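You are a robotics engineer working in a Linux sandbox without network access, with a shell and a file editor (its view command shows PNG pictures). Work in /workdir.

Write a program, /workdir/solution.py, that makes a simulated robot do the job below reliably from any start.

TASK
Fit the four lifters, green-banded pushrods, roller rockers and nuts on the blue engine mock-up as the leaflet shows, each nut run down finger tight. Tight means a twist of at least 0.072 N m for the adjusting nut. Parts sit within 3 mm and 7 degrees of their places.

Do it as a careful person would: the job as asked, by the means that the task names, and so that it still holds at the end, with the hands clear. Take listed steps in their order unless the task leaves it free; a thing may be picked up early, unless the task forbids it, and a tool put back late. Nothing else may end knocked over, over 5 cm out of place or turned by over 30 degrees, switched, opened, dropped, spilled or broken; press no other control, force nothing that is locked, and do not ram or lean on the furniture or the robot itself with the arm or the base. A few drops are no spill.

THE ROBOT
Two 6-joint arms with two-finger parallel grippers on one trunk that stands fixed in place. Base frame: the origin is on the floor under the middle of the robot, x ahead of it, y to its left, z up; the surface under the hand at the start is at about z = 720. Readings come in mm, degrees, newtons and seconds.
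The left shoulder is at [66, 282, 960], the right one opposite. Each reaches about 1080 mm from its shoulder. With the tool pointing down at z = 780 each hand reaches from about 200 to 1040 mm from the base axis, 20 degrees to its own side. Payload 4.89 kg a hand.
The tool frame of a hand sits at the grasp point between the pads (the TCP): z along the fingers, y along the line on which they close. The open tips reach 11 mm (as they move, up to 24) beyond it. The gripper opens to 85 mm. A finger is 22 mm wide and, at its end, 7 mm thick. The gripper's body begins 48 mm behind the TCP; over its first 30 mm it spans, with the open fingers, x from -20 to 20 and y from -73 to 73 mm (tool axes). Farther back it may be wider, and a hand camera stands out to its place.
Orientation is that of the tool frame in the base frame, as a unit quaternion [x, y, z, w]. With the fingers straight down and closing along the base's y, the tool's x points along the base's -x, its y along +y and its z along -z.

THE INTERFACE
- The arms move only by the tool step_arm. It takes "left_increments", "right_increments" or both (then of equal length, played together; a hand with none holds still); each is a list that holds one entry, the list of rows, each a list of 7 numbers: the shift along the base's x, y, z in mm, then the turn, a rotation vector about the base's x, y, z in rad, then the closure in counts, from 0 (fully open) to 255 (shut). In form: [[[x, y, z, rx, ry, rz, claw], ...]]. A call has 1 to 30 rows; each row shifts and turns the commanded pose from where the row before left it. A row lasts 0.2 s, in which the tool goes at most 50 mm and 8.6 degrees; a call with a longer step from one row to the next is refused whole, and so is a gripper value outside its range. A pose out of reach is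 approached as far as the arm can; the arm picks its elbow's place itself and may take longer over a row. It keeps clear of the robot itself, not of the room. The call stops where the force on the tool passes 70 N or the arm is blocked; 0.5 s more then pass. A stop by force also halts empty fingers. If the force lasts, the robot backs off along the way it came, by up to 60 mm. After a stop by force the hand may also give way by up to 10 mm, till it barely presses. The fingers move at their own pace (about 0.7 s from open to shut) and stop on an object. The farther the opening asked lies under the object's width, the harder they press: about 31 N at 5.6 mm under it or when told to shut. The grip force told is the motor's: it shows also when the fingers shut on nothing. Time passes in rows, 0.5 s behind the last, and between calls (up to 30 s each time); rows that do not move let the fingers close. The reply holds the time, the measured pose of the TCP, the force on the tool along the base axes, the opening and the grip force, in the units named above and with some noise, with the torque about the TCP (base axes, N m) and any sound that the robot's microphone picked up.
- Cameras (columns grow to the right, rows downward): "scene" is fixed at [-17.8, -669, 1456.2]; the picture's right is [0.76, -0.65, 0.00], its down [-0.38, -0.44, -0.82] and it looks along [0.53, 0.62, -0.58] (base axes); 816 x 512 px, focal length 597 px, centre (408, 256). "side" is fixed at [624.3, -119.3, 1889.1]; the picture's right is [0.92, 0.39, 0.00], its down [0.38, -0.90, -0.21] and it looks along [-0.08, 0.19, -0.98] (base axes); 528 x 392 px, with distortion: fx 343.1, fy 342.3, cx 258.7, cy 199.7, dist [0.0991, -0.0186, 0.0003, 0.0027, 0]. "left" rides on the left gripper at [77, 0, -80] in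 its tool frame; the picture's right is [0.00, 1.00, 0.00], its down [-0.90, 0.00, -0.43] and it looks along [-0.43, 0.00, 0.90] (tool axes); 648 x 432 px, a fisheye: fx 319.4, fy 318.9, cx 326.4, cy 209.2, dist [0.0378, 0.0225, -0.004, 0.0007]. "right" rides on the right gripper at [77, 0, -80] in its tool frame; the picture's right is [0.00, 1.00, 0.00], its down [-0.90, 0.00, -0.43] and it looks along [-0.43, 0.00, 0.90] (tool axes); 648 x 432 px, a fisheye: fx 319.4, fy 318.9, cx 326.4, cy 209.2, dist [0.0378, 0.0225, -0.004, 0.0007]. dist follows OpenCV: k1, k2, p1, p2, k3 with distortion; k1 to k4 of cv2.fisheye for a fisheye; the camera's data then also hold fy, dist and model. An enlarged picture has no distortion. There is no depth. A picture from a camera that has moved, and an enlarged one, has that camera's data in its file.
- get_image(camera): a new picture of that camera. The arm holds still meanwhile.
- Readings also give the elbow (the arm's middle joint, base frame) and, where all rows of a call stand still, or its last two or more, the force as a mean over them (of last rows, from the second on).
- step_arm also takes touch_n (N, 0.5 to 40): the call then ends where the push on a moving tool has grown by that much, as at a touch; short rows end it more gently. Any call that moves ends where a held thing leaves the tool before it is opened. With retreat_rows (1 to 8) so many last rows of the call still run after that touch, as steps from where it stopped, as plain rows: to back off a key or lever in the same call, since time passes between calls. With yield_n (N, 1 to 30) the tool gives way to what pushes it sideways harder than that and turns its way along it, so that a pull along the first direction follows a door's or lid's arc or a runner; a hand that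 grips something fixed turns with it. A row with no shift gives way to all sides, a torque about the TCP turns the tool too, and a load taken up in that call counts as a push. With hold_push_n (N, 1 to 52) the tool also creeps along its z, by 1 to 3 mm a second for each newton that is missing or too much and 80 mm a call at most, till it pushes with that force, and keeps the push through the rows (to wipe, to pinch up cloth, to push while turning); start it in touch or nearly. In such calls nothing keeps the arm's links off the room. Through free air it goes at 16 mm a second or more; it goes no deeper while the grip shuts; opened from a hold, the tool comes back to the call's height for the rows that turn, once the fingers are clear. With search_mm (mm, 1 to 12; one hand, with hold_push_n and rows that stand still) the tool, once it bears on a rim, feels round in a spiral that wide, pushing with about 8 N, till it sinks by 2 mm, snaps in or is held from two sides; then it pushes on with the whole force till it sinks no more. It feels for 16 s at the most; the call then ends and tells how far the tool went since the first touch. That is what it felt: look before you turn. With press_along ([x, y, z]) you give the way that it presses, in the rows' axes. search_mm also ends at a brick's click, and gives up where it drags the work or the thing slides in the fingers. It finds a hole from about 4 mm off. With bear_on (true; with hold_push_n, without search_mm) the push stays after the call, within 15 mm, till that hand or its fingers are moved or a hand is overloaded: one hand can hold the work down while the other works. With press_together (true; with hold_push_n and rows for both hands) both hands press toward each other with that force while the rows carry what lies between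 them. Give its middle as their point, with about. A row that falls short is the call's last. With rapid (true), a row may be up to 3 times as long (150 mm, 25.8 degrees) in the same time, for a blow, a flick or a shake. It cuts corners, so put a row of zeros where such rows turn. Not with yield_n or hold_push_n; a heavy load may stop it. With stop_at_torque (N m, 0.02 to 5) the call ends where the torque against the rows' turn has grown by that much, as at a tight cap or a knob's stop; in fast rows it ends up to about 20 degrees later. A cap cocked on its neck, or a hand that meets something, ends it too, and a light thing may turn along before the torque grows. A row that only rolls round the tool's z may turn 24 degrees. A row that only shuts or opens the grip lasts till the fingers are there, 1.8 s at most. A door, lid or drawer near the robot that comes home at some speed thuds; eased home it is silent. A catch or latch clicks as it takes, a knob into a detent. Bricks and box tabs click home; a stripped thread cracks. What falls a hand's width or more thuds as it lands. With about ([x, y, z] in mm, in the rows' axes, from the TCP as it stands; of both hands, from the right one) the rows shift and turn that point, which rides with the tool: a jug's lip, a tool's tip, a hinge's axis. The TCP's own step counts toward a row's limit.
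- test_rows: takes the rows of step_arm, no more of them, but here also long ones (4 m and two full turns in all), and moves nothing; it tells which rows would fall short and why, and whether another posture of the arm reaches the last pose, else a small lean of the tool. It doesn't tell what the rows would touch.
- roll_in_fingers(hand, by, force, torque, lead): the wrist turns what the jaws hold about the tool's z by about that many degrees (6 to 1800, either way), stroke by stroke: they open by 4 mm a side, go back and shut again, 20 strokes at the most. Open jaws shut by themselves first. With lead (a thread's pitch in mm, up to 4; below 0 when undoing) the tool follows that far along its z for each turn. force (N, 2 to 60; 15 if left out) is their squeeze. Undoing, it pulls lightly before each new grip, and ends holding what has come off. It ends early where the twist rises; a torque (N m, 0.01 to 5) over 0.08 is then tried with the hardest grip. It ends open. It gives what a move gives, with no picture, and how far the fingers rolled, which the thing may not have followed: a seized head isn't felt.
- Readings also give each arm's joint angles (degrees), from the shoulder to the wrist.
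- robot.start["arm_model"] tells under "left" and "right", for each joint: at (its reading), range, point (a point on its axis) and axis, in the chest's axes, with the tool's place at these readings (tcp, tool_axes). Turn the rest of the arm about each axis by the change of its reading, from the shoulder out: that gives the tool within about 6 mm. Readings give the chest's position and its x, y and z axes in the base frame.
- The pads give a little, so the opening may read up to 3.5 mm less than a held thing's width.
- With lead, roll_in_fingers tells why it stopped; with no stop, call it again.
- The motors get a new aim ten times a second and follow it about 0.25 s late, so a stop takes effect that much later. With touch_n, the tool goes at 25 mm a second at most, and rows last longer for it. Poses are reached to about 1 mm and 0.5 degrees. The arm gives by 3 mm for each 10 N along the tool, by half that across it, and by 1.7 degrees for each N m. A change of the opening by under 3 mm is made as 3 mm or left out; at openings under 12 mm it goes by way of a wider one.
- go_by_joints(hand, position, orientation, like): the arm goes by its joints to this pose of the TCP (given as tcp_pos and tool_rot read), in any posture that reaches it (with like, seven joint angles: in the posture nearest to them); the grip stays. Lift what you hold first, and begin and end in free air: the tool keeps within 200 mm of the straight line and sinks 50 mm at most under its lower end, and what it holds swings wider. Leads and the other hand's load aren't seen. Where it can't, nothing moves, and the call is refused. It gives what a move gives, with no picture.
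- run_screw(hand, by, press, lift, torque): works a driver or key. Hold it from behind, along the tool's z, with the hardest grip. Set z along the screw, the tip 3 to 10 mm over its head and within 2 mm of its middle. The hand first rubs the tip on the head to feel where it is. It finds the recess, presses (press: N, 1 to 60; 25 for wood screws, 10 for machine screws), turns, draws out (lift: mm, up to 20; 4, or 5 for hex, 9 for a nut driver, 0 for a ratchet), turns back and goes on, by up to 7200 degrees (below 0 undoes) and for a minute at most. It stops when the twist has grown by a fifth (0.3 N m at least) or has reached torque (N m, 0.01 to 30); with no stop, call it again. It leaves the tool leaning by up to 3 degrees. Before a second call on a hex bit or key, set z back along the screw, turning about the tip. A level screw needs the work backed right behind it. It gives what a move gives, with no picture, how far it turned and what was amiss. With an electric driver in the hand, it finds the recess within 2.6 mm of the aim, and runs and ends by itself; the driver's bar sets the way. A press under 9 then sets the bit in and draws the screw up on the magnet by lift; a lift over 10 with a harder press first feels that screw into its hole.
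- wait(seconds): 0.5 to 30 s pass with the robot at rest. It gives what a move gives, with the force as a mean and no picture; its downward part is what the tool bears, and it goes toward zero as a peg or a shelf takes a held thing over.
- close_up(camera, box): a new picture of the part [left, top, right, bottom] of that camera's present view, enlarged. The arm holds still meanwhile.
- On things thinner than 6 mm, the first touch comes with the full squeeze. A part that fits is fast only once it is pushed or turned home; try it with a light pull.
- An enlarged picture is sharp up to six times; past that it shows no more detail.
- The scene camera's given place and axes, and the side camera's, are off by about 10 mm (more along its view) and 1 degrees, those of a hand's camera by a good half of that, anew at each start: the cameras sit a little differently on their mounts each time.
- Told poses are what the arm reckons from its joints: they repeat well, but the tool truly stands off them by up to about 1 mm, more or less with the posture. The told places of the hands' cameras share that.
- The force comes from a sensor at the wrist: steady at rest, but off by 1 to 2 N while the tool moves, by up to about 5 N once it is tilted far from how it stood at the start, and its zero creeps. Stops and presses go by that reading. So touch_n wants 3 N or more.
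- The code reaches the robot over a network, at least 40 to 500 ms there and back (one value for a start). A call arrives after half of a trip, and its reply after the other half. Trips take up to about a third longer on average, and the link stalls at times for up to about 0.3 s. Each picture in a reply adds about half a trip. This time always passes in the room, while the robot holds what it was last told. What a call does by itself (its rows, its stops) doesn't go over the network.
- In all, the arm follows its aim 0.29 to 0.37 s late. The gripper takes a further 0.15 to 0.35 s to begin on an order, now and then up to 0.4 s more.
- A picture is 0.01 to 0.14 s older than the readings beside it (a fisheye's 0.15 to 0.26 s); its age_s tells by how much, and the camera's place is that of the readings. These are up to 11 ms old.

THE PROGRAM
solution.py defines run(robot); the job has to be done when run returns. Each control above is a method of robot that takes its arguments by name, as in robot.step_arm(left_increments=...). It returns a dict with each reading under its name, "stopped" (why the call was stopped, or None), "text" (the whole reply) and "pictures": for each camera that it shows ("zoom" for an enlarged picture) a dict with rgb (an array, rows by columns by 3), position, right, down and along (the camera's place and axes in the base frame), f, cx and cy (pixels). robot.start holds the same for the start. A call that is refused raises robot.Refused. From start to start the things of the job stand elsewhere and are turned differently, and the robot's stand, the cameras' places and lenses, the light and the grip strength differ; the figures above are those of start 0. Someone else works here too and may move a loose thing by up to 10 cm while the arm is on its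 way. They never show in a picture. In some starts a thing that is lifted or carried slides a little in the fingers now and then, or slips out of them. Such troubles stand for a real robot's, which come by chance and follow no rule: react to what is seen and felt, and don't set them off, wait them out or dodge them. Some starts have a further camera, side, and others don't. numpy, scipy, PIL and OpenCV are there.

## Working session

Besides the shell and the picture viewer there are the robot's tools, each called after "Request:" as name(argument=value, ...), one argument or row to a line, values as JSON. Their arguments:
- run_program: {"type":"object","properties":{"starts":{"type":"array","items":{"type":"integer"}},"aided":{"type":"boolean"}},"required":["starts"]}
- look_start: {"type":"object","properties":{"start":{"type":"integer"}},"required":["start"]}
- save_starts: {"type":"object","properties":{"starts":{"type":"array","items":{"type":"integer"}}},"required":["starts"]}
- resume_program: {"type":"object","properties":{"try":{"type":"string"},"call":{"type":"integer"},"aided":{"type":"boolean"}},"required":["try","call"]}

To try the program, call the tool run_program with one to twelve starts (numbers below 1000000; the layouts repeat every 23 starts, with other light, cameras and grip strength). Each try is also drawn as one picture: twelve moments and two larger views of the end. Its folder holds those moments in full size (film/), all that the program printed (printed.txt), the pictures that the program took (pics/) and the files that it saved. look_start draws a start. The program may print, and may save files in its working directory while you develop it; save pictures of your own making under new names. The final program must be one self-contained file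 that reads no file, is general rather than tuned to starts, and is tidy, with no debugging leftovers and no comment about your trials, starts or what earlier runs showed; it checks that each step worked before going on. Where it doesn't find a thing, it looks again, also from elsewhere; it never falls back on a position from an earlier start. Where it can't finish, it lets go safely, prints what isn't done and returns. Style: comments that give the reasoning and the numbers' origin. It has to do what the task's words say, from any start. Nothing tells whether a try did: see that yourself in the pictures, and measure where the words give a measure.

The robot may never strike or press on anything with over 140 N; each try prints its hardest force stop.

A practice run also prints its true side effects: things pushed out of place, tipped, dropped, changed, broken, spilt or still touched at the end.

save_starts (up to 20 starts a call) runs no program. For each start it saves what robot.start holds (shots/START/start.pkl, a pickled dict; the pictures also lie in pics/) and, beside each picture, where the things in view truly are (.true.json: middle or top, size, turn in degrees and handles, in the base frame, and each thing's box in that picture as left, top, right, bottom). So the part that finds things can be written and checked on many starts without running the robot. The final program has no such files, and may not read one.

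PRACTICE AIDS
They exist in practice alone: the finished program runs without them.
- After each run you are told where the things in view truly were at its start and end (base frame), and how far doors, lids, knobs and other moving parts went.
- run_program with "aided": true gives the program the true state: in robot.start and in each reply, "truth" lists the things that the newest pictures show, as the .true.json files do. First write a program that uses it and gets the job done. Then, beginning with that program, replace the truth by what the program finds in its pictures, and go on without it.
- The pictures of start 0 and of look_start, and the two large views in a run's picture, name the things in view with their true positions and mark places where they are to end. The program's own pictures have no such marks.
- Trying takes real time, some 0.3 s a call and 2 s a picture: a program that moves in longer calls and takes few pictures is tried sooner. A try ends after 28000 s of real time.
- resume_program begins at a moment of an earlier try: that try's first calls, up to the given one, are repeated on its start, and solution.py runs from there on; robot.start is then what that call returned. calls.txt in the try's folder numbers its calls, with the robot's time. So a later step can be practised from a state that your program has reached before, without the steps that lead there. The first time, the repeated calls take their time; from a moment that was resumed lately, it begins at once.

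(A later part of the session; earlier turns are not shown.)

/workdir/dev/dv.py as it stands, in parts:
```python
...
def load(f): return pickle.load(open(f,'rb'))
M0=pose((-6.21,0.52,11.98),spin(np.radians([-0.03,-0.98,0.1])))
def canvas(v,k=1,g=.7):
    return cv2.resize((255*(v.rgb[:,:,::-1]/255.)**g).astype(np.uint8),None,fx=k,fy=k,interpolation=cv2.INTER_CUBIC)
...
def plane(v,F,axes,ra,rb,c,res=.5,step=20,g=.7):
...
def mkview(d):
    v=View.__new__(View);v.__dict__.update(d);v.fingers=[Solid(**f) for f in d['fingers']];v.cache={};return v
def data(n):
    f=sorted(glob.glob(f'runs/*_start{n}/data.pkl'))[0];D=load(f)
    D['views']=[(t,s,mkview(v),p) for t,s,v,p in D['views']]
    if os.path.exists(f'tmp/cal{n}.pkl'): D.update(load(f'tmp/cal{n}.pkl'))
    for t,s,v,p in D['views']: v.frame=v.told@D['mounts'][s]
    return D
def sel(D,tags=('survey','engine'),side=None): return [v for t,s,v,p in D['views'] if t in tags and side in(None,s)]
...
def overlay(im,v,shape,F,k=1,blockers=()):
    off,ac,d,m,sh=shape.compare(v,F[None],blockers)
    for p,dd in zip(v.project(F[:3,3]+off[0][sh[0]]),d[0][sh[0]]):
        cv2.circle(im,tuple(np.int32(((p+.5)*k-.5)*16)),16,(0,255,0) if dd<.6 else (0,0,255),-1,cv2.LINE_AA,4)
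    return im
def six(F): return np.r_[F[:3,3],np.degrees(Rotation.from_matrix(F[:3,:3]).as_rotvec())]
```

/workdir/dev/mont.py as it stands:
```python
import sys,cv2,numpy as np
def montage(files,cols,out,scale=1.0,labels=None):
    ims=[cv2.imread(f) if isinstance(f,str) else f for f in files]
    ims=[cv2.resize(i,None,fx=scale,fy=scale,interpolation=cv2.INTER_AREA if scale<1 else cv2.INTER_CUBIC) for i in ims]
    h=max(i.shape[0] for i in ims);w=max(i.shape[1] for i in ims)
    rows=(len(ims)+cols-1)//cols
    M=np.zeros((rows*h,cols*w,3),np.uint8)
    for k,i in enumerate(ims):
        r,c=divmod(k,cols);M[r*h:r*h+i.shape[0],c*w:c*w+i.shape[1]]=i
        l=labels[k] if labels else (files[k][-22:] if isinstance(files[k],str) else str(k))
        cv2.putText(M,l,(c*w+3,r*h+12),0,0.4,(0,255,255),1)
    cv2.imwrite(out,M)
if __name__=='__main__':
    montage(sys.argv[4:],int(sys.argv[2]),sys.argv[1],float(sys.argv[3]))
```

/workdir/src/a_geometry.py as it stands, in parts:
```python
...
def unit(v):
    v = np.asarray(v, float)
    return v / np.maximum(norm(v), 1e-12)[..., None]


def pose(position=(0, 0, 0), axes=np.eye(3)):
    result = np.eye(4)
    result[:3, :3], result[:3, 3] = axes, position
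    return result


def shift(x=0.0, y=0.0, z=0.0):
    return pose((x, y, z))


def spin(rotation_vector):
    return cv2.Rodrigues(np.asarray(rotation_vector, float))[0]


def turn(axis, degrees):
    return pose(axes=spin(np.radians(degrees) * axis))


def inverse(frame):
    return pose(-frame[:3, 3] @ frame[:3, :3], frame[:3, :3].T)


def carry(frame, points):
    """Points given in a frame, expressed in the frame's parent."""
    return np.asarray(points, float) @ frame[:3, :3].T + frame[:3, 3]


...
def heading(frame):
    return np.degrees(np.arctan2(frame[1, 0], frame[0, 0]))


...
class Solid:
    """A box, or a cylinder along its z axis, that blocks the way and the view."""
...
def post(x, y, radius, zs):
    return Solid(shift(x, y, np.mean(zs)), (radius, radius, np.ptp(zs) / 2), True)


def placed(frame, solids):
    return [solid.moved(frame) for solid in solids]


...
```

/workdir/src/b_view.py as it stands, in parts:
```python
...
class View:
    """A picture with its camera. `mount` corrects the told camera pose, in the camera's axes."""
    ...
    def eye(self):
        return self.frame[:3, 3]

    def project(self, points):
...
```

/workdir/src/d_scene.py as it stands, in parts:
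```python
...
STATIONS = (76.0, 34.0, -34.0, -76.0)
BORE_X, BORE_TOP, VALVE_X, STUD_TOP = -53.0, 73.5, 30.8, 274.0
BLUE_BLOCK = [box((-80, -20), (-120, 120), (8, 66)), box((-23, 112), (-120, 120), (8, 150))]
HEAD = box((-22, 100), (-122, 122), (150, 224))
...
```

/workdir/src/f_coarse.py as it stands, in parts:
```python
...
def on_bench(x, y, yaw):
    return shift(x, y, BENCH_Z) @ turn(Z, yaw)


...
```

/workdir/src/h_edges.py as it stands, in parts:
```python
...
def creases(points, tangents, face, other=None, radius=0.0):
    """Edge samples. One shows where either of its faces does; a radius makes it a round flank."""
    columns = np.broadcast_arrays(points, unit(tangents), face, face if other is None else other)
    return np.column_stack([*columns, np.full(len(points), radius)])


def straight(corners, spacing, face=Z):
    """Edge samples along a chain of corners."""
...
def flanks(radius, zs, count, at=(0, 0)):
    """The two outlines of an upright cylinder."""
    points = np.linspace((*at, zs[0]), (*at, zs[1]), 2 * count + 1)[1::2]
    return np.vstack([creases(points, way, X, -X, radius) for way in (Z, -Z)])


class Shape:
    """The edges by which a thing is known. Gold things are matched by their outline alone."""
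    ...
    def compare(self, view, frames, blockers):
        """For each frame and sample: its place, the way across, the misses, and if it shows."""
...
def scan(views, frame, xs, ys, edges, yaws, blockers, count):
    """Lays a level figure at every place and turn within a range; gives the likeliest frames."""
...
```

```bash
cd /workdir && cat >> dev/dv.py <<'E'
def bundle(make,p,groups,tols=(1.2,.8,.6,.5,.4,.4),stiff=.3):
    """groups: [views, frame, blockers-fn]; refines parameters p (dict) and the frames."""
    keys=list(p)
    for tol in tols:
        S=make(p);dS=[make(p|{k:p[k]+.01}) for k in keys]
        dP=np.stack([(s.points-S.points)/.01 for s in dS],-1);dR=np.concatenate([(s.radii-S.radii)/.01 for s in dS],-1)
        A=np.eye(len(keys))*stiff*len(groups);b=np.zeros(len(keys));back=[];sc=[]
        for g in groups:
            V,F,B=g;L=[];J=[];W=[];M=[]
            for v in V:
                off,ac,d,m,sh=[a[0] for a in S.compare(v,F[None],B(F))]
                L.append(np.c_[ac,np.cross(off,ac)][sh]);J.append((np.einsum('ni,nik->nk',ac@F[:3,:3],dP)+dR)[sh]);W.append(np.exp(-(d[sh]/tol)**2/2));M.append(m[sh])
            L,J,W,M=map(np.concatenate,(L,J,W,M));sc.append(W.mean())
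            H=np.linalg.inv(L.T@(L*W[:,None])+np.eye(6)*1e-2);C=L.T@(J*W[:,None]);r=L.T@(W*M)
            A+=J.T@(J*W[:,None])-C.T@H@C;b+=J.T@(W*M)-C.T@H@r;back.append((H,C,r))
        x=np.linalg.solve(A,b);p={k:p[k]+dx for k,dx in zip(keys,x)}
        for g,(H,C,r) in zip(groups,back):
            s=H@(r-C@x);g[1]=pose(g[1][:3,3]+s[:3],spin(s[3:])@g[1][:3,:3])
        print(tol,np.mean(sc).round(3),end=' ')
    print({k:round(float(v),2) for k,v in p.items()});return p
E
cat > tmp/t5.py <<'E'
exec(open('dev/dv.py').read())
SH=[Solid(b.frame,b.half-1) for b in(HEAD,*BLUE_BLOCK)]+[post(VALVE_X,y,13.5,(215,255)) for y in STATIONS]
G=[[[mkview(v)],F,lambda F:placed(F,SH)] for v,F,s in load('tmp/engfits.pkl')]
def seg(a,b,n): a,b=np.array([a,b],float);return creases(a+np.outer((np.arange(n)+.5)/n,b-a),b-a,Z)
def make(p):
    q=type('q',(),p)
    return Shape(*[seg((-24,y,q.pz),(10,y,q.pz),7) for y in(-q.yo,-q.yi,q.yi,q.yo)],
     *[seg((-33,y+d,q.fz),(-25,y+d,q.fz),2) for y in STATIONS for d in(-q.fw,q.fw)],
     *[seg((q.px,y-h,q.pz),(q.px,y+h,q.pz),3) for y,h in [(55,9),(-55,9),*zip(STATIONS,[4]*4)]],
     *[seg((x,-140,8),(x,140,8),20) for x in(q.b0,q.b1)],*[seg((-90,y,8),(120,y,8),14) for y in(-q.by,q.by)],
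     *[rim(q.wr,q.wz,12,at=(x,y)) for x in(q.w0,q.w1) for y in(-q.wy,q.wy)],
     *[rim(q.hr,q.hz,12,at=(q.hx,y)) for y in(-q.hy,0,q.hy)],
     *[flanks(q.sf,(240,270),4,(0,y)) for y in STATIONS],
     *[rim(r,z,12,at=(x,y)) for y in STATIONS for x,r,z in((q.vx,q.tr,q.tz),(q.vx,q.rr,q.rz),(0,q.sr,q.sz),(q.bx,q.br,q.bz))])
p=dict(pz=225.5,yo=88,yi=22,fz=225.5,fw=4.6,px=-24.5,b0=-92,b1=122,by=144,wr=7.5,wz=9.5,w0=-82,w1=112,wy=134,sf=4.75,vx=30.8,tr=4,tz=264,rr=14.5,rz=259,sr=4.5,sz=274,bx=-53,br=12,bz=71.5,hr=9.5,hz=204,hx=66,hy=102)
p=bundle(make,p,G,(2,1.5,1.2,.8,.8,.6,.6,.5,.4,.4),.01)
E
python tmp/t5.py
```

```text
2 0.91 1.5 0.896 1.2 0.874 0.8 0.817 0.8 0.82 0.6 0.767 0.6 0.77 0.5 0.734 0.4 0.686 0.4 0.689 {'pz': 224.69, 'yo': 88.01, 'yi': 21.9, 'fz': 224.98, 'fw': 4.23, 'px': -24.64, 'b0': -94.23, 'b1': 121.28, 'by': 144.88, 'wr': 7.74, 'wz': 8.85, 'w0': -83.29, 'w1': 110.71, 'wy': 134.15, 'sf': 5.27, 'vx': 30.91, 'tr': 4.13, 'tz': 266.24, 'rr': 14.47, 'rz': 260.63, 'sr': 4.01, 'sz': 275.84, 'bx': -54.0, 'br': 11.46, 'bz': 74.34, 'hr': 9.5, 'hz': 204.0, 'hx': 66.0, 'hy': 102.0}
```

```bash
cd /workdir && mv src/g_calib.py tmp/old_g_calib.py && cat > src/i_models.py <<'E'


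def rectangle(xs, ys, z, spacing):
    return straight([(xs[i], ys[j], z) for i, j in ((0, 0), (1, 0), (1, 1), (0, 1), (0, 0))], spacing)


GUIDE_EDGES = np.vstack(
    [straight([(-34, y, 225), (10, y, 225)], 5) for y in (-88, -22, 22, 88)]
    + [straight([(-34, y + dy, 225), (-25, y + dy, 225)], 4) for y in STATIONS for dy in (-4.3, 4.3)]
    + [straight([(-24.4, y - half, 225), (-24.4, y + half, 225)], 3)
       for y, half in [(55, 9), (-55, 9), *zip(STATIONS, [4] * 4)]])
ENGINE_SHAPE = Shape(
    GUIDE_EDGES, rectangle((-93, 122.5), (-145, 145), 8, 14),
    *[rim(7.7, 9, 12, at=(x, y)) for x in (-82, 112) for y in (-134, 134)],
    *[flanks(5.3, (240, 270), 4, (0, y)) for y in STATIONS],
    *[rim(radius, z, 12, at=(x, y)) for y in STATIONS for x, radius, z in
      ((VALVE_X, 4.1, 266.2), (VALVE_X, 14.5, 260.6), (0, 4, 275.8), (BORE_X, 11.5, 74.5))])
ENGINE_SCREENS = [Solid(solid.frame, solid.half - 1) for solid in (HEAD, *BLUE_BLOCK)]
ENGINE_SCREENS += [post(VALVE_X, y, 13.5, (215, 256)) for y in STATIONS]


def engine_in(view, guess):
    """Where one picture shows the engine, with the camera's errors left in; or None."""
    frames = [frame for lift in range(-21, 22, 7) for frame in scan(
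        [view], shift(z=lift) @ guess, (-90, 60), (-140, 140), GUIDE_EDGES, np.arange(-15, 16, 1.5), [], 2)]
    frame, _ = ENGINE_SHAPE.fit([view], frames)
    frame, score = ENGINE_SHAPE.fit([view], frame, placed(frame, ENGINE_SCREENS), reach=3)
    return frame if score > 0.45 else None  # false fits stay under 0.3


def calibrate(sightings, fixed=None):
    """The camera's true seat and the engine's frame that together explain all (view, frame) pairs."""
    marks = []
    for view, frame in sightings:
        shown = ENGINE_SHAPE.compare(view, frame[None], placed(frame, ENGINE_SCREENS))[-1][0]
        marks.append((view, ENGINE_SHAPE.points[shown], view.project(carry(frame, ENGINE_SHAPE.points[shown]))))

    def unpack(x):
        return pose(x[:3], spin(np.radians(x[3:6]))), shift(z=x[6]) @ on_bench(*x[7:]) if fixed is None else fixed

    def misses(x):
        mount, engine = unpack(x)
        seen = [view.project(carry(view.told @ inverse(view.told @ mount) @ engine, points)) - pixels
                for view, points, pixels in marks]
        # The usual errors of the seat and of the bench's height hold what the views leave open.
        return np.append(np.vstack(seen) / 12, x[:7] / (4, 4, 8, 0.5, 0.5, 0.5, 0.7))

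    first = sightings[0][1]
    return unpack(least_squares(misses, [0] * 7 + [*first[:2, 3], heading(first)]).x)
E
cat > tmp/t6.py <<'E'
exec(open('dev/dv.py').read())
for n in NS:
    D=data(n);out={};S={}
    for s in('left','right'):
        V=sel(D,('engine',),s)
        for v in V: v.frame=v.told
        S[s]=[(v,engine_in(v,D['E'])) for v in V]
    R={s:calibrate(S[s]) for s in S};m=(R['left'][1]+R['right'][1])/2
    T=on_bench(18+50*round((m[0,3]-18)/50),20+50*round((m[1,3]-20)/50),0) if n!=9 else on_bench(m[0,3],m[1,3],45)
    out={s:calibrate(S[s],T)[0] for s in S}
    print(n,T[:2,3],*[six(inverse(T)@R[s][1])[[0,1,2,5]] for s in S],*[six(inverse(D['mounts'][s])@out[s]) for s in S])
    pickle.dump({'mounts':out,'T':T},open(f'tmp/cal{n}.pkl','wb'))
E
python tmp/t6.py
```

```text
1 [ 568. -230.] [ 0.35  0.09 -0.1   0.05] [ 0.8  -0.28 -0.06  0.05] [ -0.69   2.73 -23.21  -0.09   0.11   0.4 ] [ 0.95 -3.09  0.38 -0.35 -0.25 -0.05]
2 [518.  20.] [ 0.08 -0.16 -0.03 -0.18] [ 0.31  0.49  0.03 -0.16] [ 1.47 -2.38  1.45 -0.19 -0.21 -0.04] [-1.18  0.31  0.3   0.01  0.13 -0.01]
3 [568.  70.] [ 0.91  0.38 -0.07  0.07] [-0.1  -0.73 -0.    0.12] [-1.03 -0.99 -2.4  -0.14  0.14  0.24] [ 1.31  2.73 -1.09  0.06 -0.56  0.93]
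4 [518.  20.] [ 0.01  2.24 -0.1  -0.03] [-0.97  0.41 -0.06  0.34] [-2.03 -1.   -2.58  0.05  0.17 -0.11] [-0.4   0.29  0.66 -0.07  0.05  0.1 ]
5 [ 568. -130.] [-0.09  0.72 -0.01  0.25] [-1.61 -0.68 -0.14  0.4 ] [-1.67  0.9  -1.78  0.01  0.33 -0.13] [-0.18  2.63  1.64  0.07 -0.14  0.09]
6 [ 568. -230.] [-0.35  0.56 -0.01 -0.38] [-0.36 -1.36 -0.04  0.15] [-0.35  0.05 -1.67 -0.06  0.02  0.06] [ 1.24 -0.51 -3.24 -0.11 -0.17 -0.02]
7 [ 668. -130.] [-0.06  1.15 -0.15 -0.14] [-1.61 -1.23 -0.07  0.62] [-2.25 -0.18 -2.33 -0.08  0.33 -0.1 ] [ 1.07  2.51 -3.09  0.21 -0.11  0.09]
8 [618. -30.] [-1.43 -1.2   0.06 -0.59] [ 0.01 -0.27 -0.06 -0.14] [ 2.81 -0.56  1.03 -0.19 -0.38 -0.01] [ -0.08   4.97 -28.17   0.15  -0.01   0.29]
9 [704.52  26.84] [-0.05 -0.22 -0.09  0.07] [0.05 0.22 0.01 0.24] [ 0.74 -0.73 -1.23 -0.2  -0.08 -0.07] [-0.03 -0.13  1.29  0.14  0.05  0.07]
10 [ 568. -230.] [-0.36  0.72  0.03  0.44] [-0.98 -0.22 -0.16  0.12] [-0.73  1.55 -0.27  0.25 -0.04 -0.45] [ 0.25  0.57 -1.39 -0.02 -0.02  0.23]
12 [568. -30.] [-0.28  0.11  0.04 -0.32] [ 0.55 -0.15  0.01 -0.23] [ 0.41 -1.07 -0.94 -0.2  -0.    0.1 ] [-0.39 -0.34 -0.2  -0.01  0.02  0.08]
13 [ 668. -430.] [-0.75  0.31  0.05 -0.01] [ 0.19  0.35 -0.06  0.01] [ 0.12  0.16 -1.11 -0.04 -0.13 -0.09] [-0.42  0.35  0.37  0.05  0.04 -0.01]
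15 [ 618. -180.] [-0.43  0.08 -0.05 -0.06] [-1.49 -0.87 -0.08  0.5 ] [ 0.66  0.64 -0.78  0.08 -0.1  -0.07] [ 0.76  0.41 -0.93  0.02 -0.06  0.23]
17 [ 518. -180.] [-1.03  0.48 -0.03 -0.19] [ 0.13 -1.21 -0.   -0.01] [ 0.19  0.83 -1.23  0.02 -0.05 -0.21] [ 1.33  0.33 -2.03  0.07 -0.13  0.08]
18 [568. 170.] [-0.28  0.18 -0.07 -0.37] [-0.99 -1.22 -0.11  0.07] [ 0.74 -1.19 -0.16 -0.12 -0.1   0.13] [ 0.5   1.88 -2.57  0.17  0.04  0.21]
20 [ 518. -280.] [-0.28  0.29  0.02 -0.07] [ 0.47 -0.78  0.03 -0.34] [ 0.59  0.14 -0.65  0.07 -0.1  -0.05] [ 1.05  1.45 -3.22  0.12 -0.17  0.14]
```

```bash
cd /workdir && cat > tmp/t7.py <<'E'
exec(open('dev/dv.py').read())
def seg(a,b,n): a,b=np.array([a,b],float);return creases(a+np.outer((np.arange(n)+.5)/n,b-a),b-a,Z)
def rect(x0,x1,y0,y1,z,n,m): return [seg((x,y0+5,z),(x,y1-5,z),m) for x in(x0,x1)]+[seg((x0+5,y,z),(x1-5,y,z),n) for y in(y0,y1)]
def rack(p):
    q=type('q',(),p)
    return Shape(*rect(-q.a,q.a,-q.b,q.b,q.z,20,12),*[rim(q.r,q.z,12,at=(x,y)) for x in(q.x0,q.x1) for y in(-q.y,q.y)],*[rim(q.s,q.z,6,at=(x,y)) for x in(q.x2,q.x3) for y in(-q.y2,0,q.y2)])
def board(p):
    q=type('q',(),p)
    return Shape(*rect(-q.a,q.a,-q.b,q.b,q.z,20,12),*[rim(q.r,q.z1,8,at=(q.x0,y*q.y)) for y in(-3,-1,1,3)],*[rim(q.s,q.z2,8,at=(x,y)) for x in(q.x2,q.x3) for y in(-q.y2,q.y2)])
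pr=dict(a=125,b=70,z=30,r=12,x0=-93,x1=-38,y=28,s=4.5,x2=45,x3=110,y2=48)
pb=dict(a=128.5,b=74.5,z=12,r=4.5,z1=19,x0=-95.5,y=18,s=4.5,z2=29,x2=-5.5,x3=84.5,y2=35)
def flat(S): e=np.c_[S.points,S.tangents];return e[e[:,2]==e[0,2]]
GR=[];GB=[];ims=[]
for n in NS:
    D=data(n);E=D['T'];B=placed(E,ENGINE_SCREENS);print(n,end=' ')
    for S,ys,G,s in((rack(pr),(150,400),GR,'left'),(board(pb),(-400,-150),GB,'right')):
        V=sel(D,('survey',),s)[:6]
        F,sc=S.fit(V,scan(V,E,(-220,280),(ys[0]-40,ys[1]+40),flat(S),np.arange(-30,31,1.5),B,5),B,(1,1,0,0,0,1))
        print(six(inverse(E)@F)[[0,1,5]],round(sc,2),end=' ')
        if n in(1,2,3,4,5,6): G.append([V,F,lambda F,B=B:B])
        if n==4: ims+=[overlay(canvas(v),v,S,F,1,B) for v in V[:3]]
    print()
montage(ims,3,'tmp/a.png')
bundle(rack,pr,GR,(3,2,1.5,1,.8,.6),.01);bundle(board,pb,GB,(3,2,1.5,1,.8,.6),.01)
E
python tmp/t7.py
```

```text
1 [  7.12 254.63  -0.48] 0.49 [ -10.47 -242.86    4.43] 0.53 
2 [  1.17 255.59  -0.08] 0.51 [   7.56 -254.5     0.  ] 0.55 
3 [  0.15 255.06  -0.08] 0.47 [   7.46 -255.3    -0.11] 0.52 
4 [ 29.08 244.52  -4.29] 0.37 [  29.28 -252.85    1.94] 0.47 
5 [ -6.63 264.49  -1.12] 0.41 [   6.71 -254.94   -0.21] 0.58 
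6 [ -0.59 254.62   0.01] 0.44 [   6.07 -256.01   -0.1 ] 0.55 
7 [-16.52 244.17  -7.63] 0.46 [   5.72 -255.16   -0.27] 0.57 
8 [ 15.27 239.96 -10.44] 0.38 [  -9.9  -267.17   -2.45] 0.52 
9 [-18.69 240.59  -0.68] 0.44 [ -16.11 -252.      0.7 ] 0.57 
10 [ -2.28 254.2    0.37] 0.45 [  -7.58 -245.68   -0.56] 0.56 
12 [ 43.17 225.95   2.49] 0.55 [   7.7  -255.2    -0.03] 0.57 
13 [ -0.84 256.3    0.54] 0.41 [   7.66 -255.5    -0.16] 0.57 
15 [ -0.03 254.47   0.1 ] 0.55 [  22.33 -263.73   -2.3 ] 0.54 
17 [ -5.27 246.39  -3.96] 0.48 [   6.73 -255.48   -0.15] 0.49 
18 [ -5.81 232.52  -2.29] 0.52 [   5.82 -254.74   -0.2 ] 0.55 
20 [ 28.3  233.33  -2.55] 0.56 [  -6.66 -238.21   -1.12] 0.51 
3 0.802 2 0.791 1.5 0.775 1 0.73 0.8 0.702 0.6 0.654 {'a': 126.16, 'b': 70.19, 'z': 30.12, 'r': 11.98, 'x0': -96.03, 'x1': -40.9, 'y': 28.06, 's': 4.37, 'x2': 39.22, 'x3': 104.47, 'y2': 48.08}
3 0.923 2 0.914 1.5 0.891 1 0.819 0.8 0.771 0.6 0.699 {'a': 129.65, 'b': 74.52, 'z': 10.07, 'r': 3.85, 'z1': 19.16, 'x0': -95.09, 'y': 18.04, 's': 5.45, 'z2': 31.89, 'x2': -5.22, 'x3': 84.95, 'y2': 34.95}
```

View /workdir/tmp/a.png

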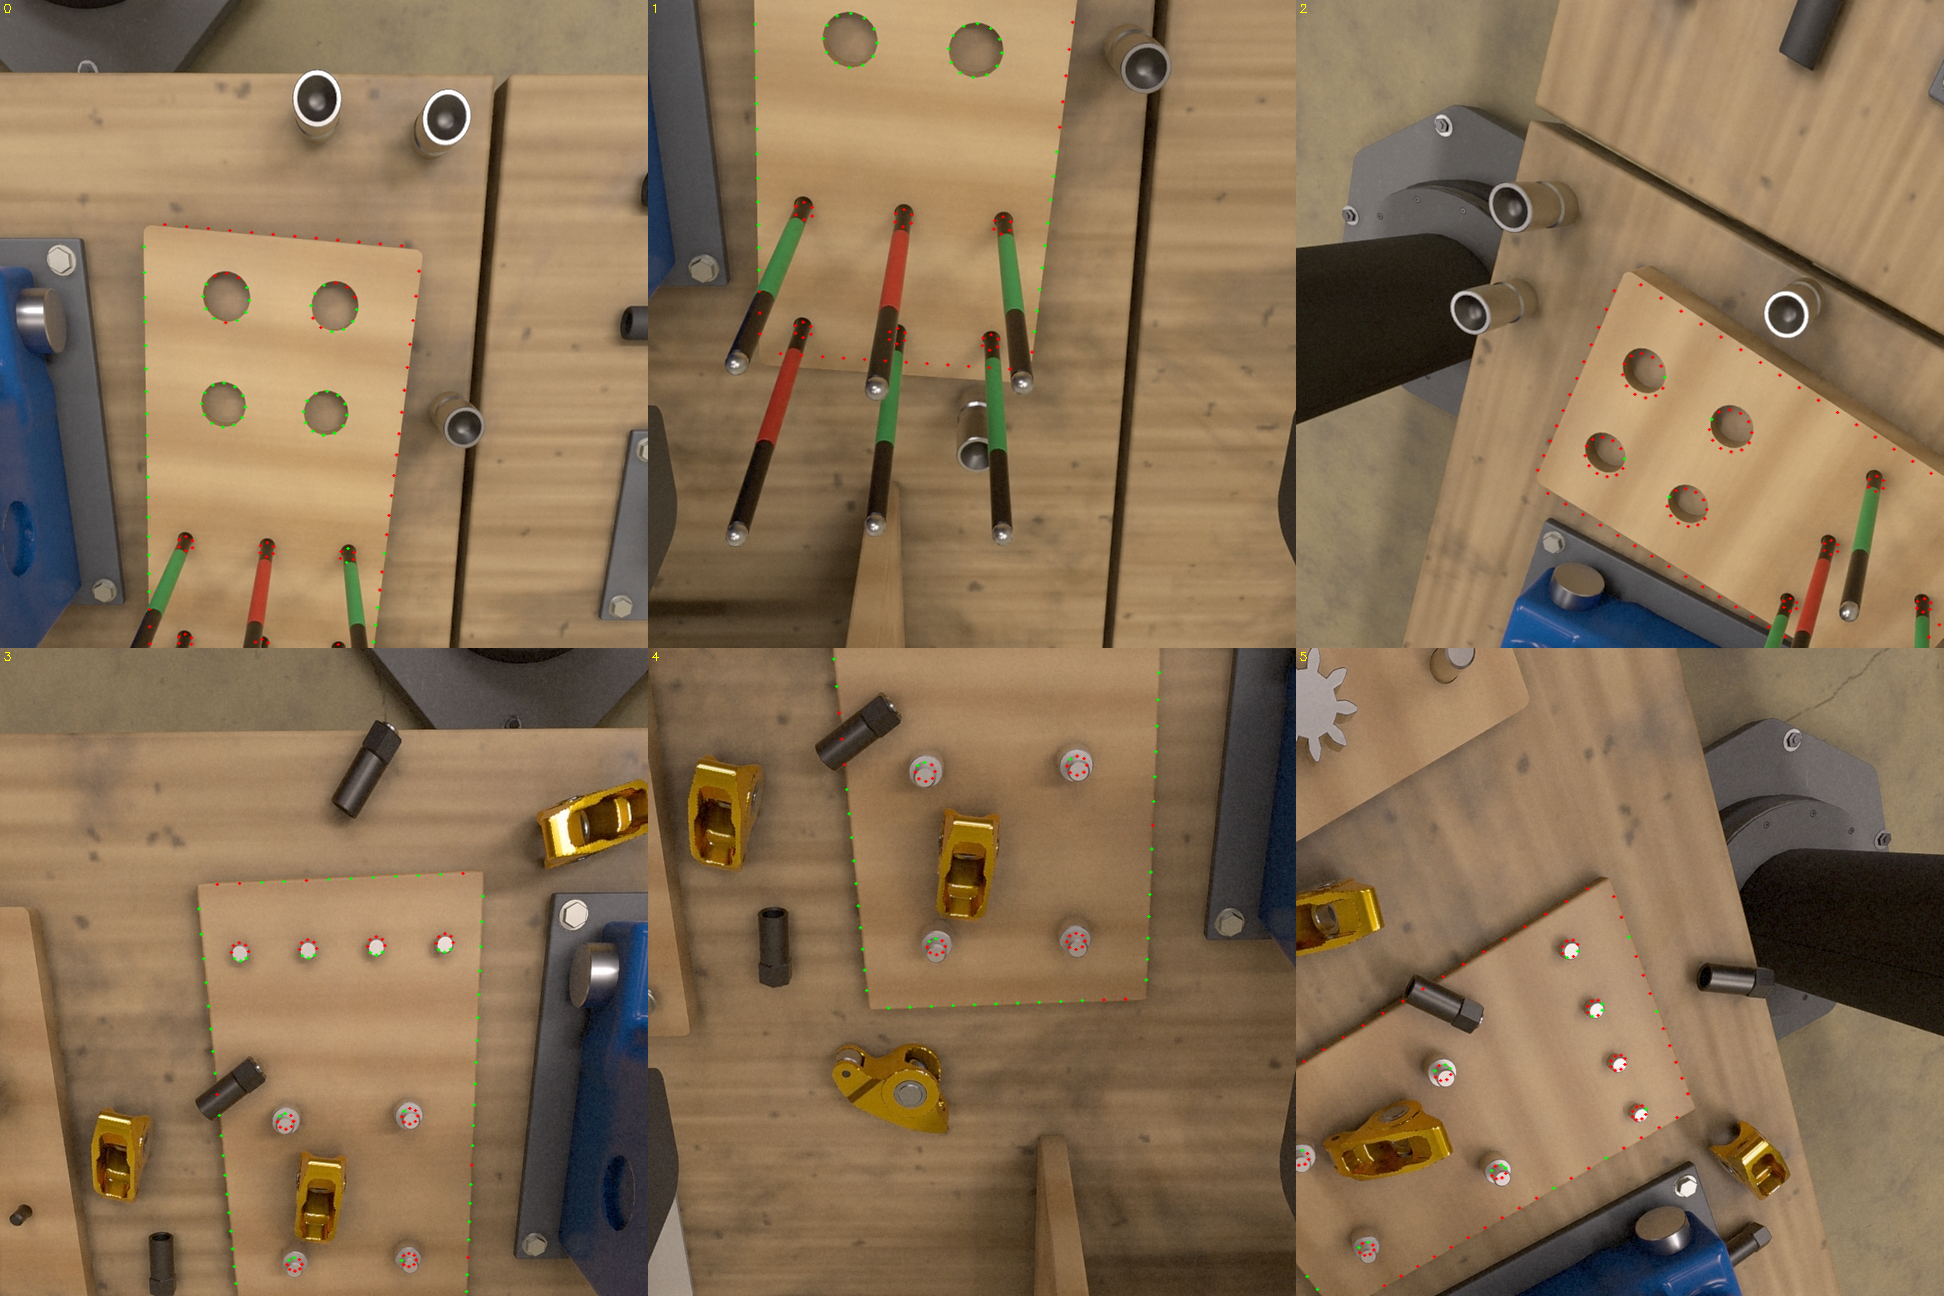

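```bash
cd /workdir && cat > tmp/t3.py <<'E'
exec(open('dev/dv.py').read())
E0=on_bench(518,20,0)
V=lambda s:View(load(f'runs/005_start0/r_{s}.pkl'),M0)
montage([plane(V(s),E0,(1,0),(-700,-380),(-150,230),18,.6,20,.7) for s in('sz00','sz01','sz02','sz03','s00','s01')],3,'tmp/a.png')
montage([f'shots/{n}/pics/'+sorted(f for f in os.listdir(f'shots/{n}/pics') if f.endswith('scene.png'))[0] for n in (2,4,17,18,11,14)],2,'tmp/b.png')
E
python tmp/t3.py
```

```text
(no output)
```

View /workdir/tmp/a.png

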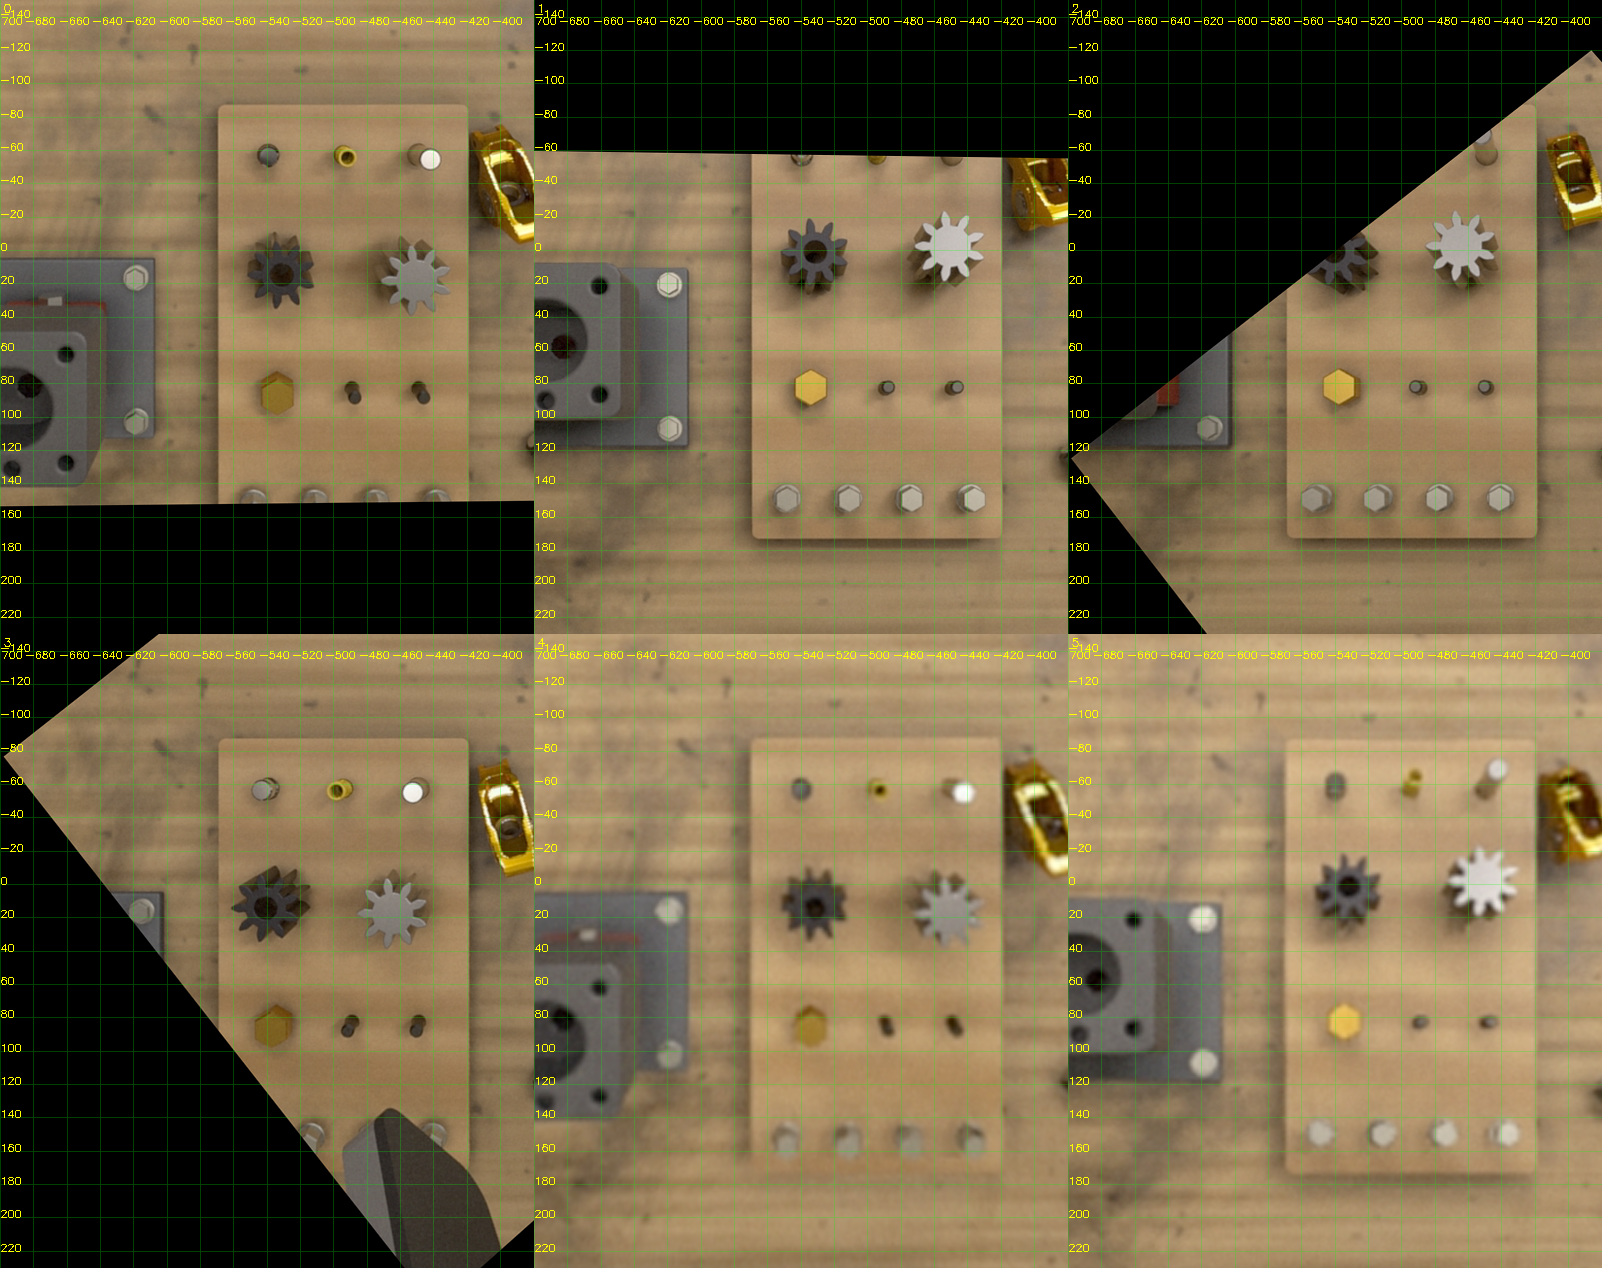

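View /workdir/tmp/b.png

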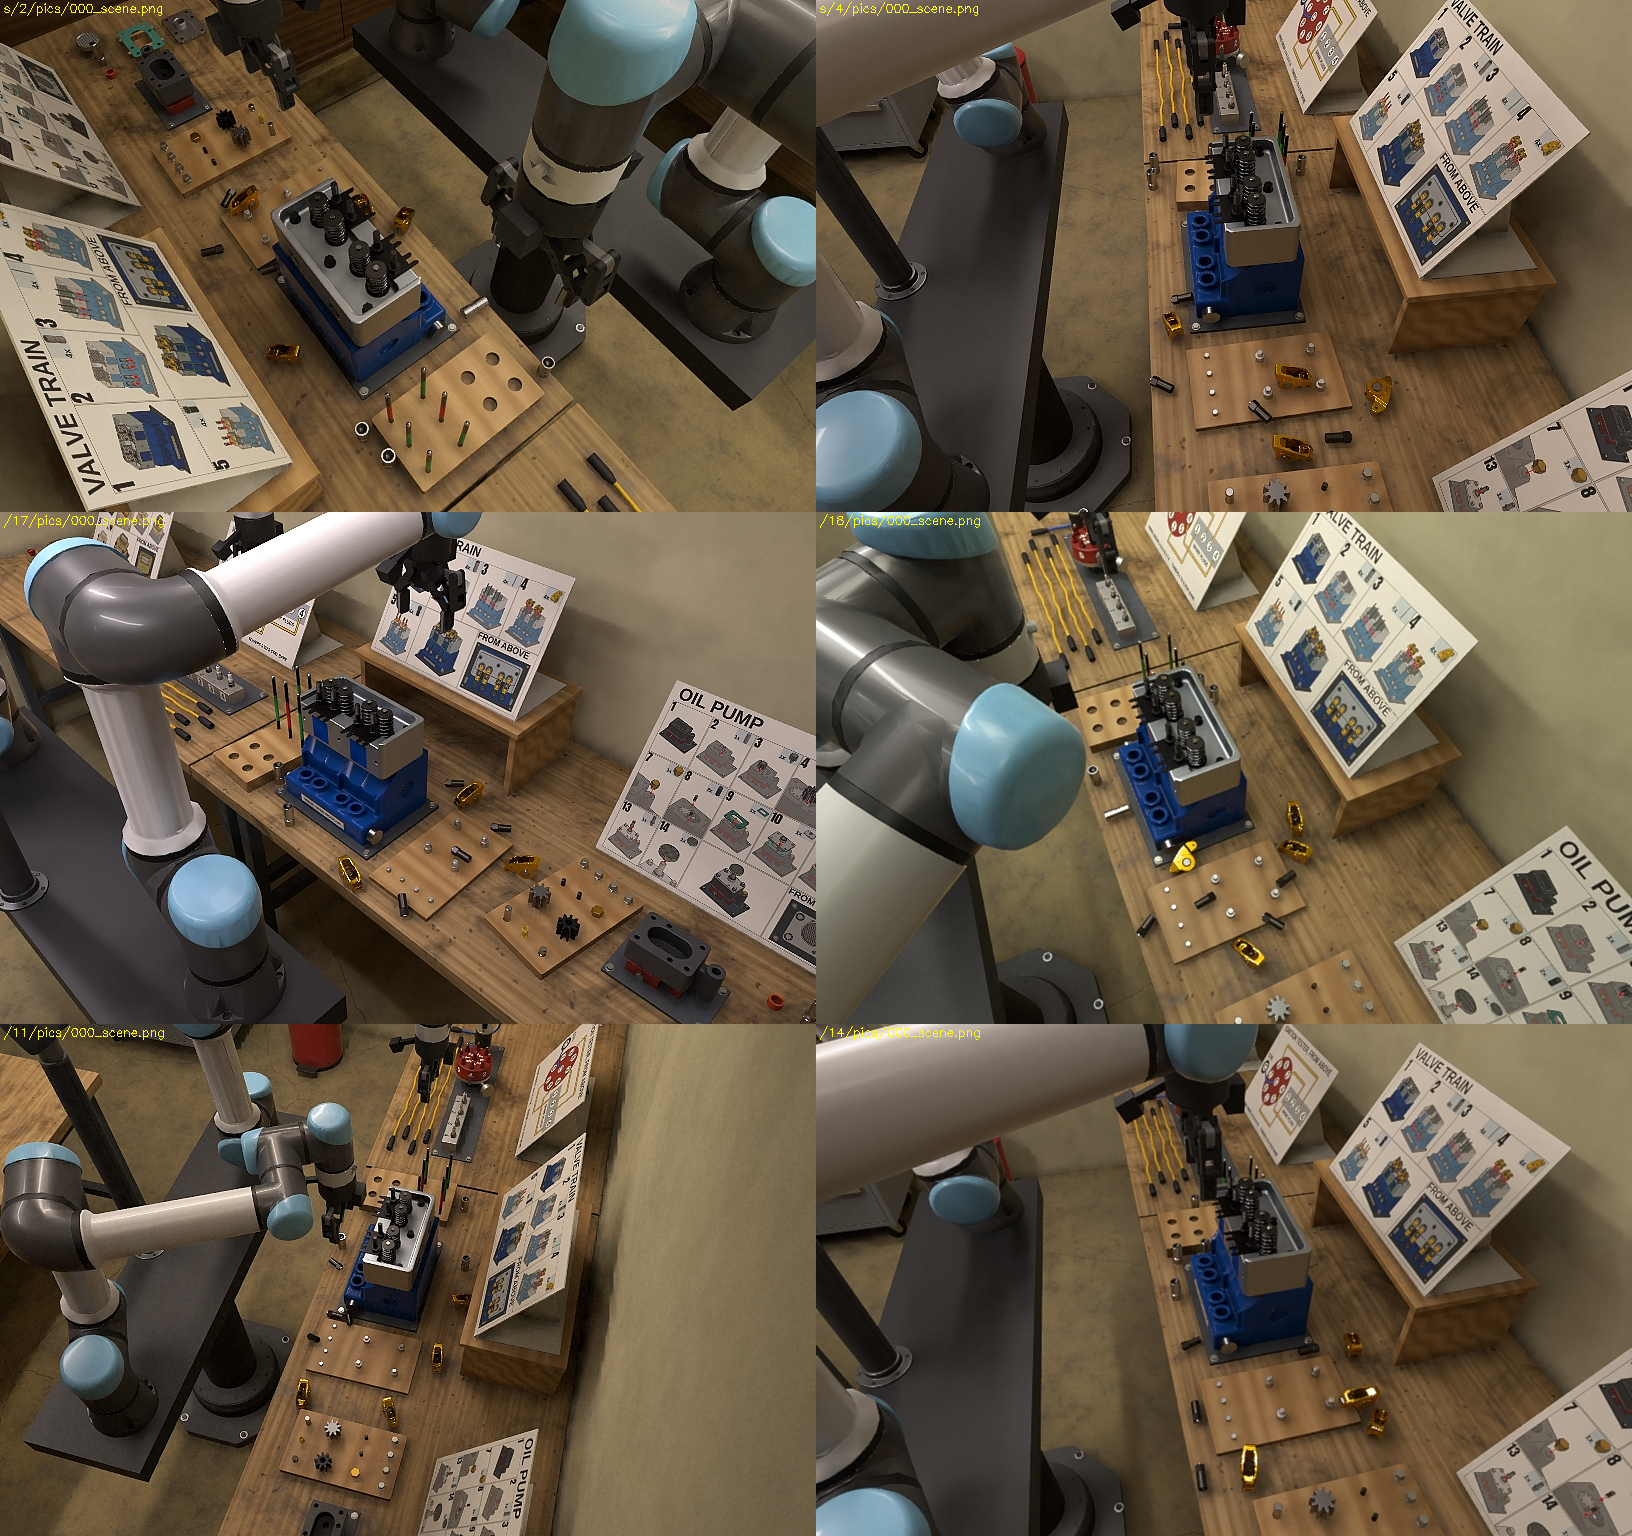

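```bash
cd /workdir && ls runs/010_start0/*.pkl | xargs -n1 basename | tr '\n' ' '; cat > tmp/t3.py <<'E'
exec(open('dev/dv.py').read())
D=data(4);t=D['parts'][3];print(t)
V=sel(D,('part3',));c=np.array(t['centre'],float);c[2]=720
F=pose(c)@turn(Z,t['yaw'])
ims=[plane(V[0],F,(0,1),(-45,45),(-45,45),23,.12,5)]
t=D['parts'][0];print(t);V=sel(D,('part0',))
F=pose(t['centre'])@turn(Z,t['yaw'])@shift(7.1,0,-3.5)@turn(Z,180)@turn(Y,45)
ims+=[plane(V[0],F@shift(-10,0,21)@turn(Y,-22),(0,1),(-40,50),(-45,45),0,.12,5)]
F=pose((518,96,973.6))
for f in sorted(glob.glob('runs/010_start0/*.pkl')):
    p=load(f);v=View(p,M0);print(f,p['cam'],carry(inverse(F),v.eye).round())
    if abs(unit(carry(inverse(F),v.eye))[1])>.8 and v.model is None: ims+=[plane(v,F,(0,2),(-45,45),(-45,45),10,.12,5)]
montage(ims,2,'tmp/a.png')
E
python tmp/t3.py
```

```text
n_above.pkl n_own.pkl n_pre.pkl n_side.pkl n_side2.pkl rk_above.pkl rk_done.pkl rk_own.pkl rk_pre.pkl rk_side.pkl rk_side2.pkl rk_side3.pkl {'name': 'roller rocker', 'centre': [726.0, -289.0, 733.0], 'size': [73.0, 26.0, 46.0], 'yaw': 41.0, 'tilt': 90, 'foot_top_z': [720.0, 746.0]}
{'name': 'roller rocker', 'centre': [561.0, -366.0, 739.0], 'size': [73.0, 26.0, 46.0], 'yaw': 167.0, 'tilt': 45, 'foot_top_z': [697.0, 781.0]}
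runs/010_start0/n_above.pkl right [-49.  15. 176.]
runs/010_start0/n_own.pkl right [  53. -529.    4.]
runs/010_start0/n_pre.pkl right [  53. -528. -190.]
runs/010_start0/n_side.pkl left [ -5. 279.  82.]
runs/010_start0/n_side2.pkl left [ -5. 279.  82.]
runs/010_start0/rk_above.pkl right [ 12.   6. 161.]
runs/010_start0/rk_done.pkl right [-23.   5. 179.]
runs/010_start0/rk_own.pkl right [-119. -501.  -63.]
runs/010_start0/rk_pre.pkl right [-118. -500. -113.]
runs/010_start0/rk_side.pkl left [ -5. 279.  82.]
runs/010_start0/rk_side2.pkl left [ -5. 279.  82.]
runs/010_start0/rk_side3.pkl left [ -5. 279.  82.]
```

View /workdir/tmp/a.png

```text
read_image /workdir/tmp/a.png failed: ret.returncode=1, ret.stderr=b'convert: the picture is 1500x4500 pixels; each side may be at most 4096\n'
```

```bash
cd /workdir && cat > tmp/t3.py <<'E'
exec(open('dev/dv.py').read())
D=data(4);t=D['parts'][3]
V=sel(D,('part3',));c=np.array(t['centre'],float);c[2]=720
F=pose(c)@turn(Z,t['yaw'])
ims=[plane(V[0],F,(0,1),(-45,45),(-35,35),23,.12,5)]
t=D['parts'][0];V=sel(D,('part0',))
F=pose(t['centre'])@turn(Z,t['yaw'])@shift(7.1,0,-3.5)@turn(Z,180)@turn(Y,45)
ims+=[plane(V[0],F@shift(-10,0,21)@turn(Y,-22),(0,1),(-40,50),(-35,35),0,.12,5)]
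F=pose((518,96,973.6))
ims+=[plane(View(load('runs/010_start0/rk_side3.pkl'),M0),F,(0,2),(-45,45),(-30,40),10,.12,5)]
ims+=[plane(View(load('runs/010_start0/rk_done.pkl'),M0),F@shift(-10,0,21)@turn(Y,-22),(0,1),(-40,50),(-35,35),0,.12,5)]
ims+=[canvas(View(load(f'runs/010_start0/{s}.pkl')),.9) for s in('rk_own','n_above')]
montage(ims,2,'tmp/a.png')
E
python tmp/t3.py
```

```text
(no output)
```

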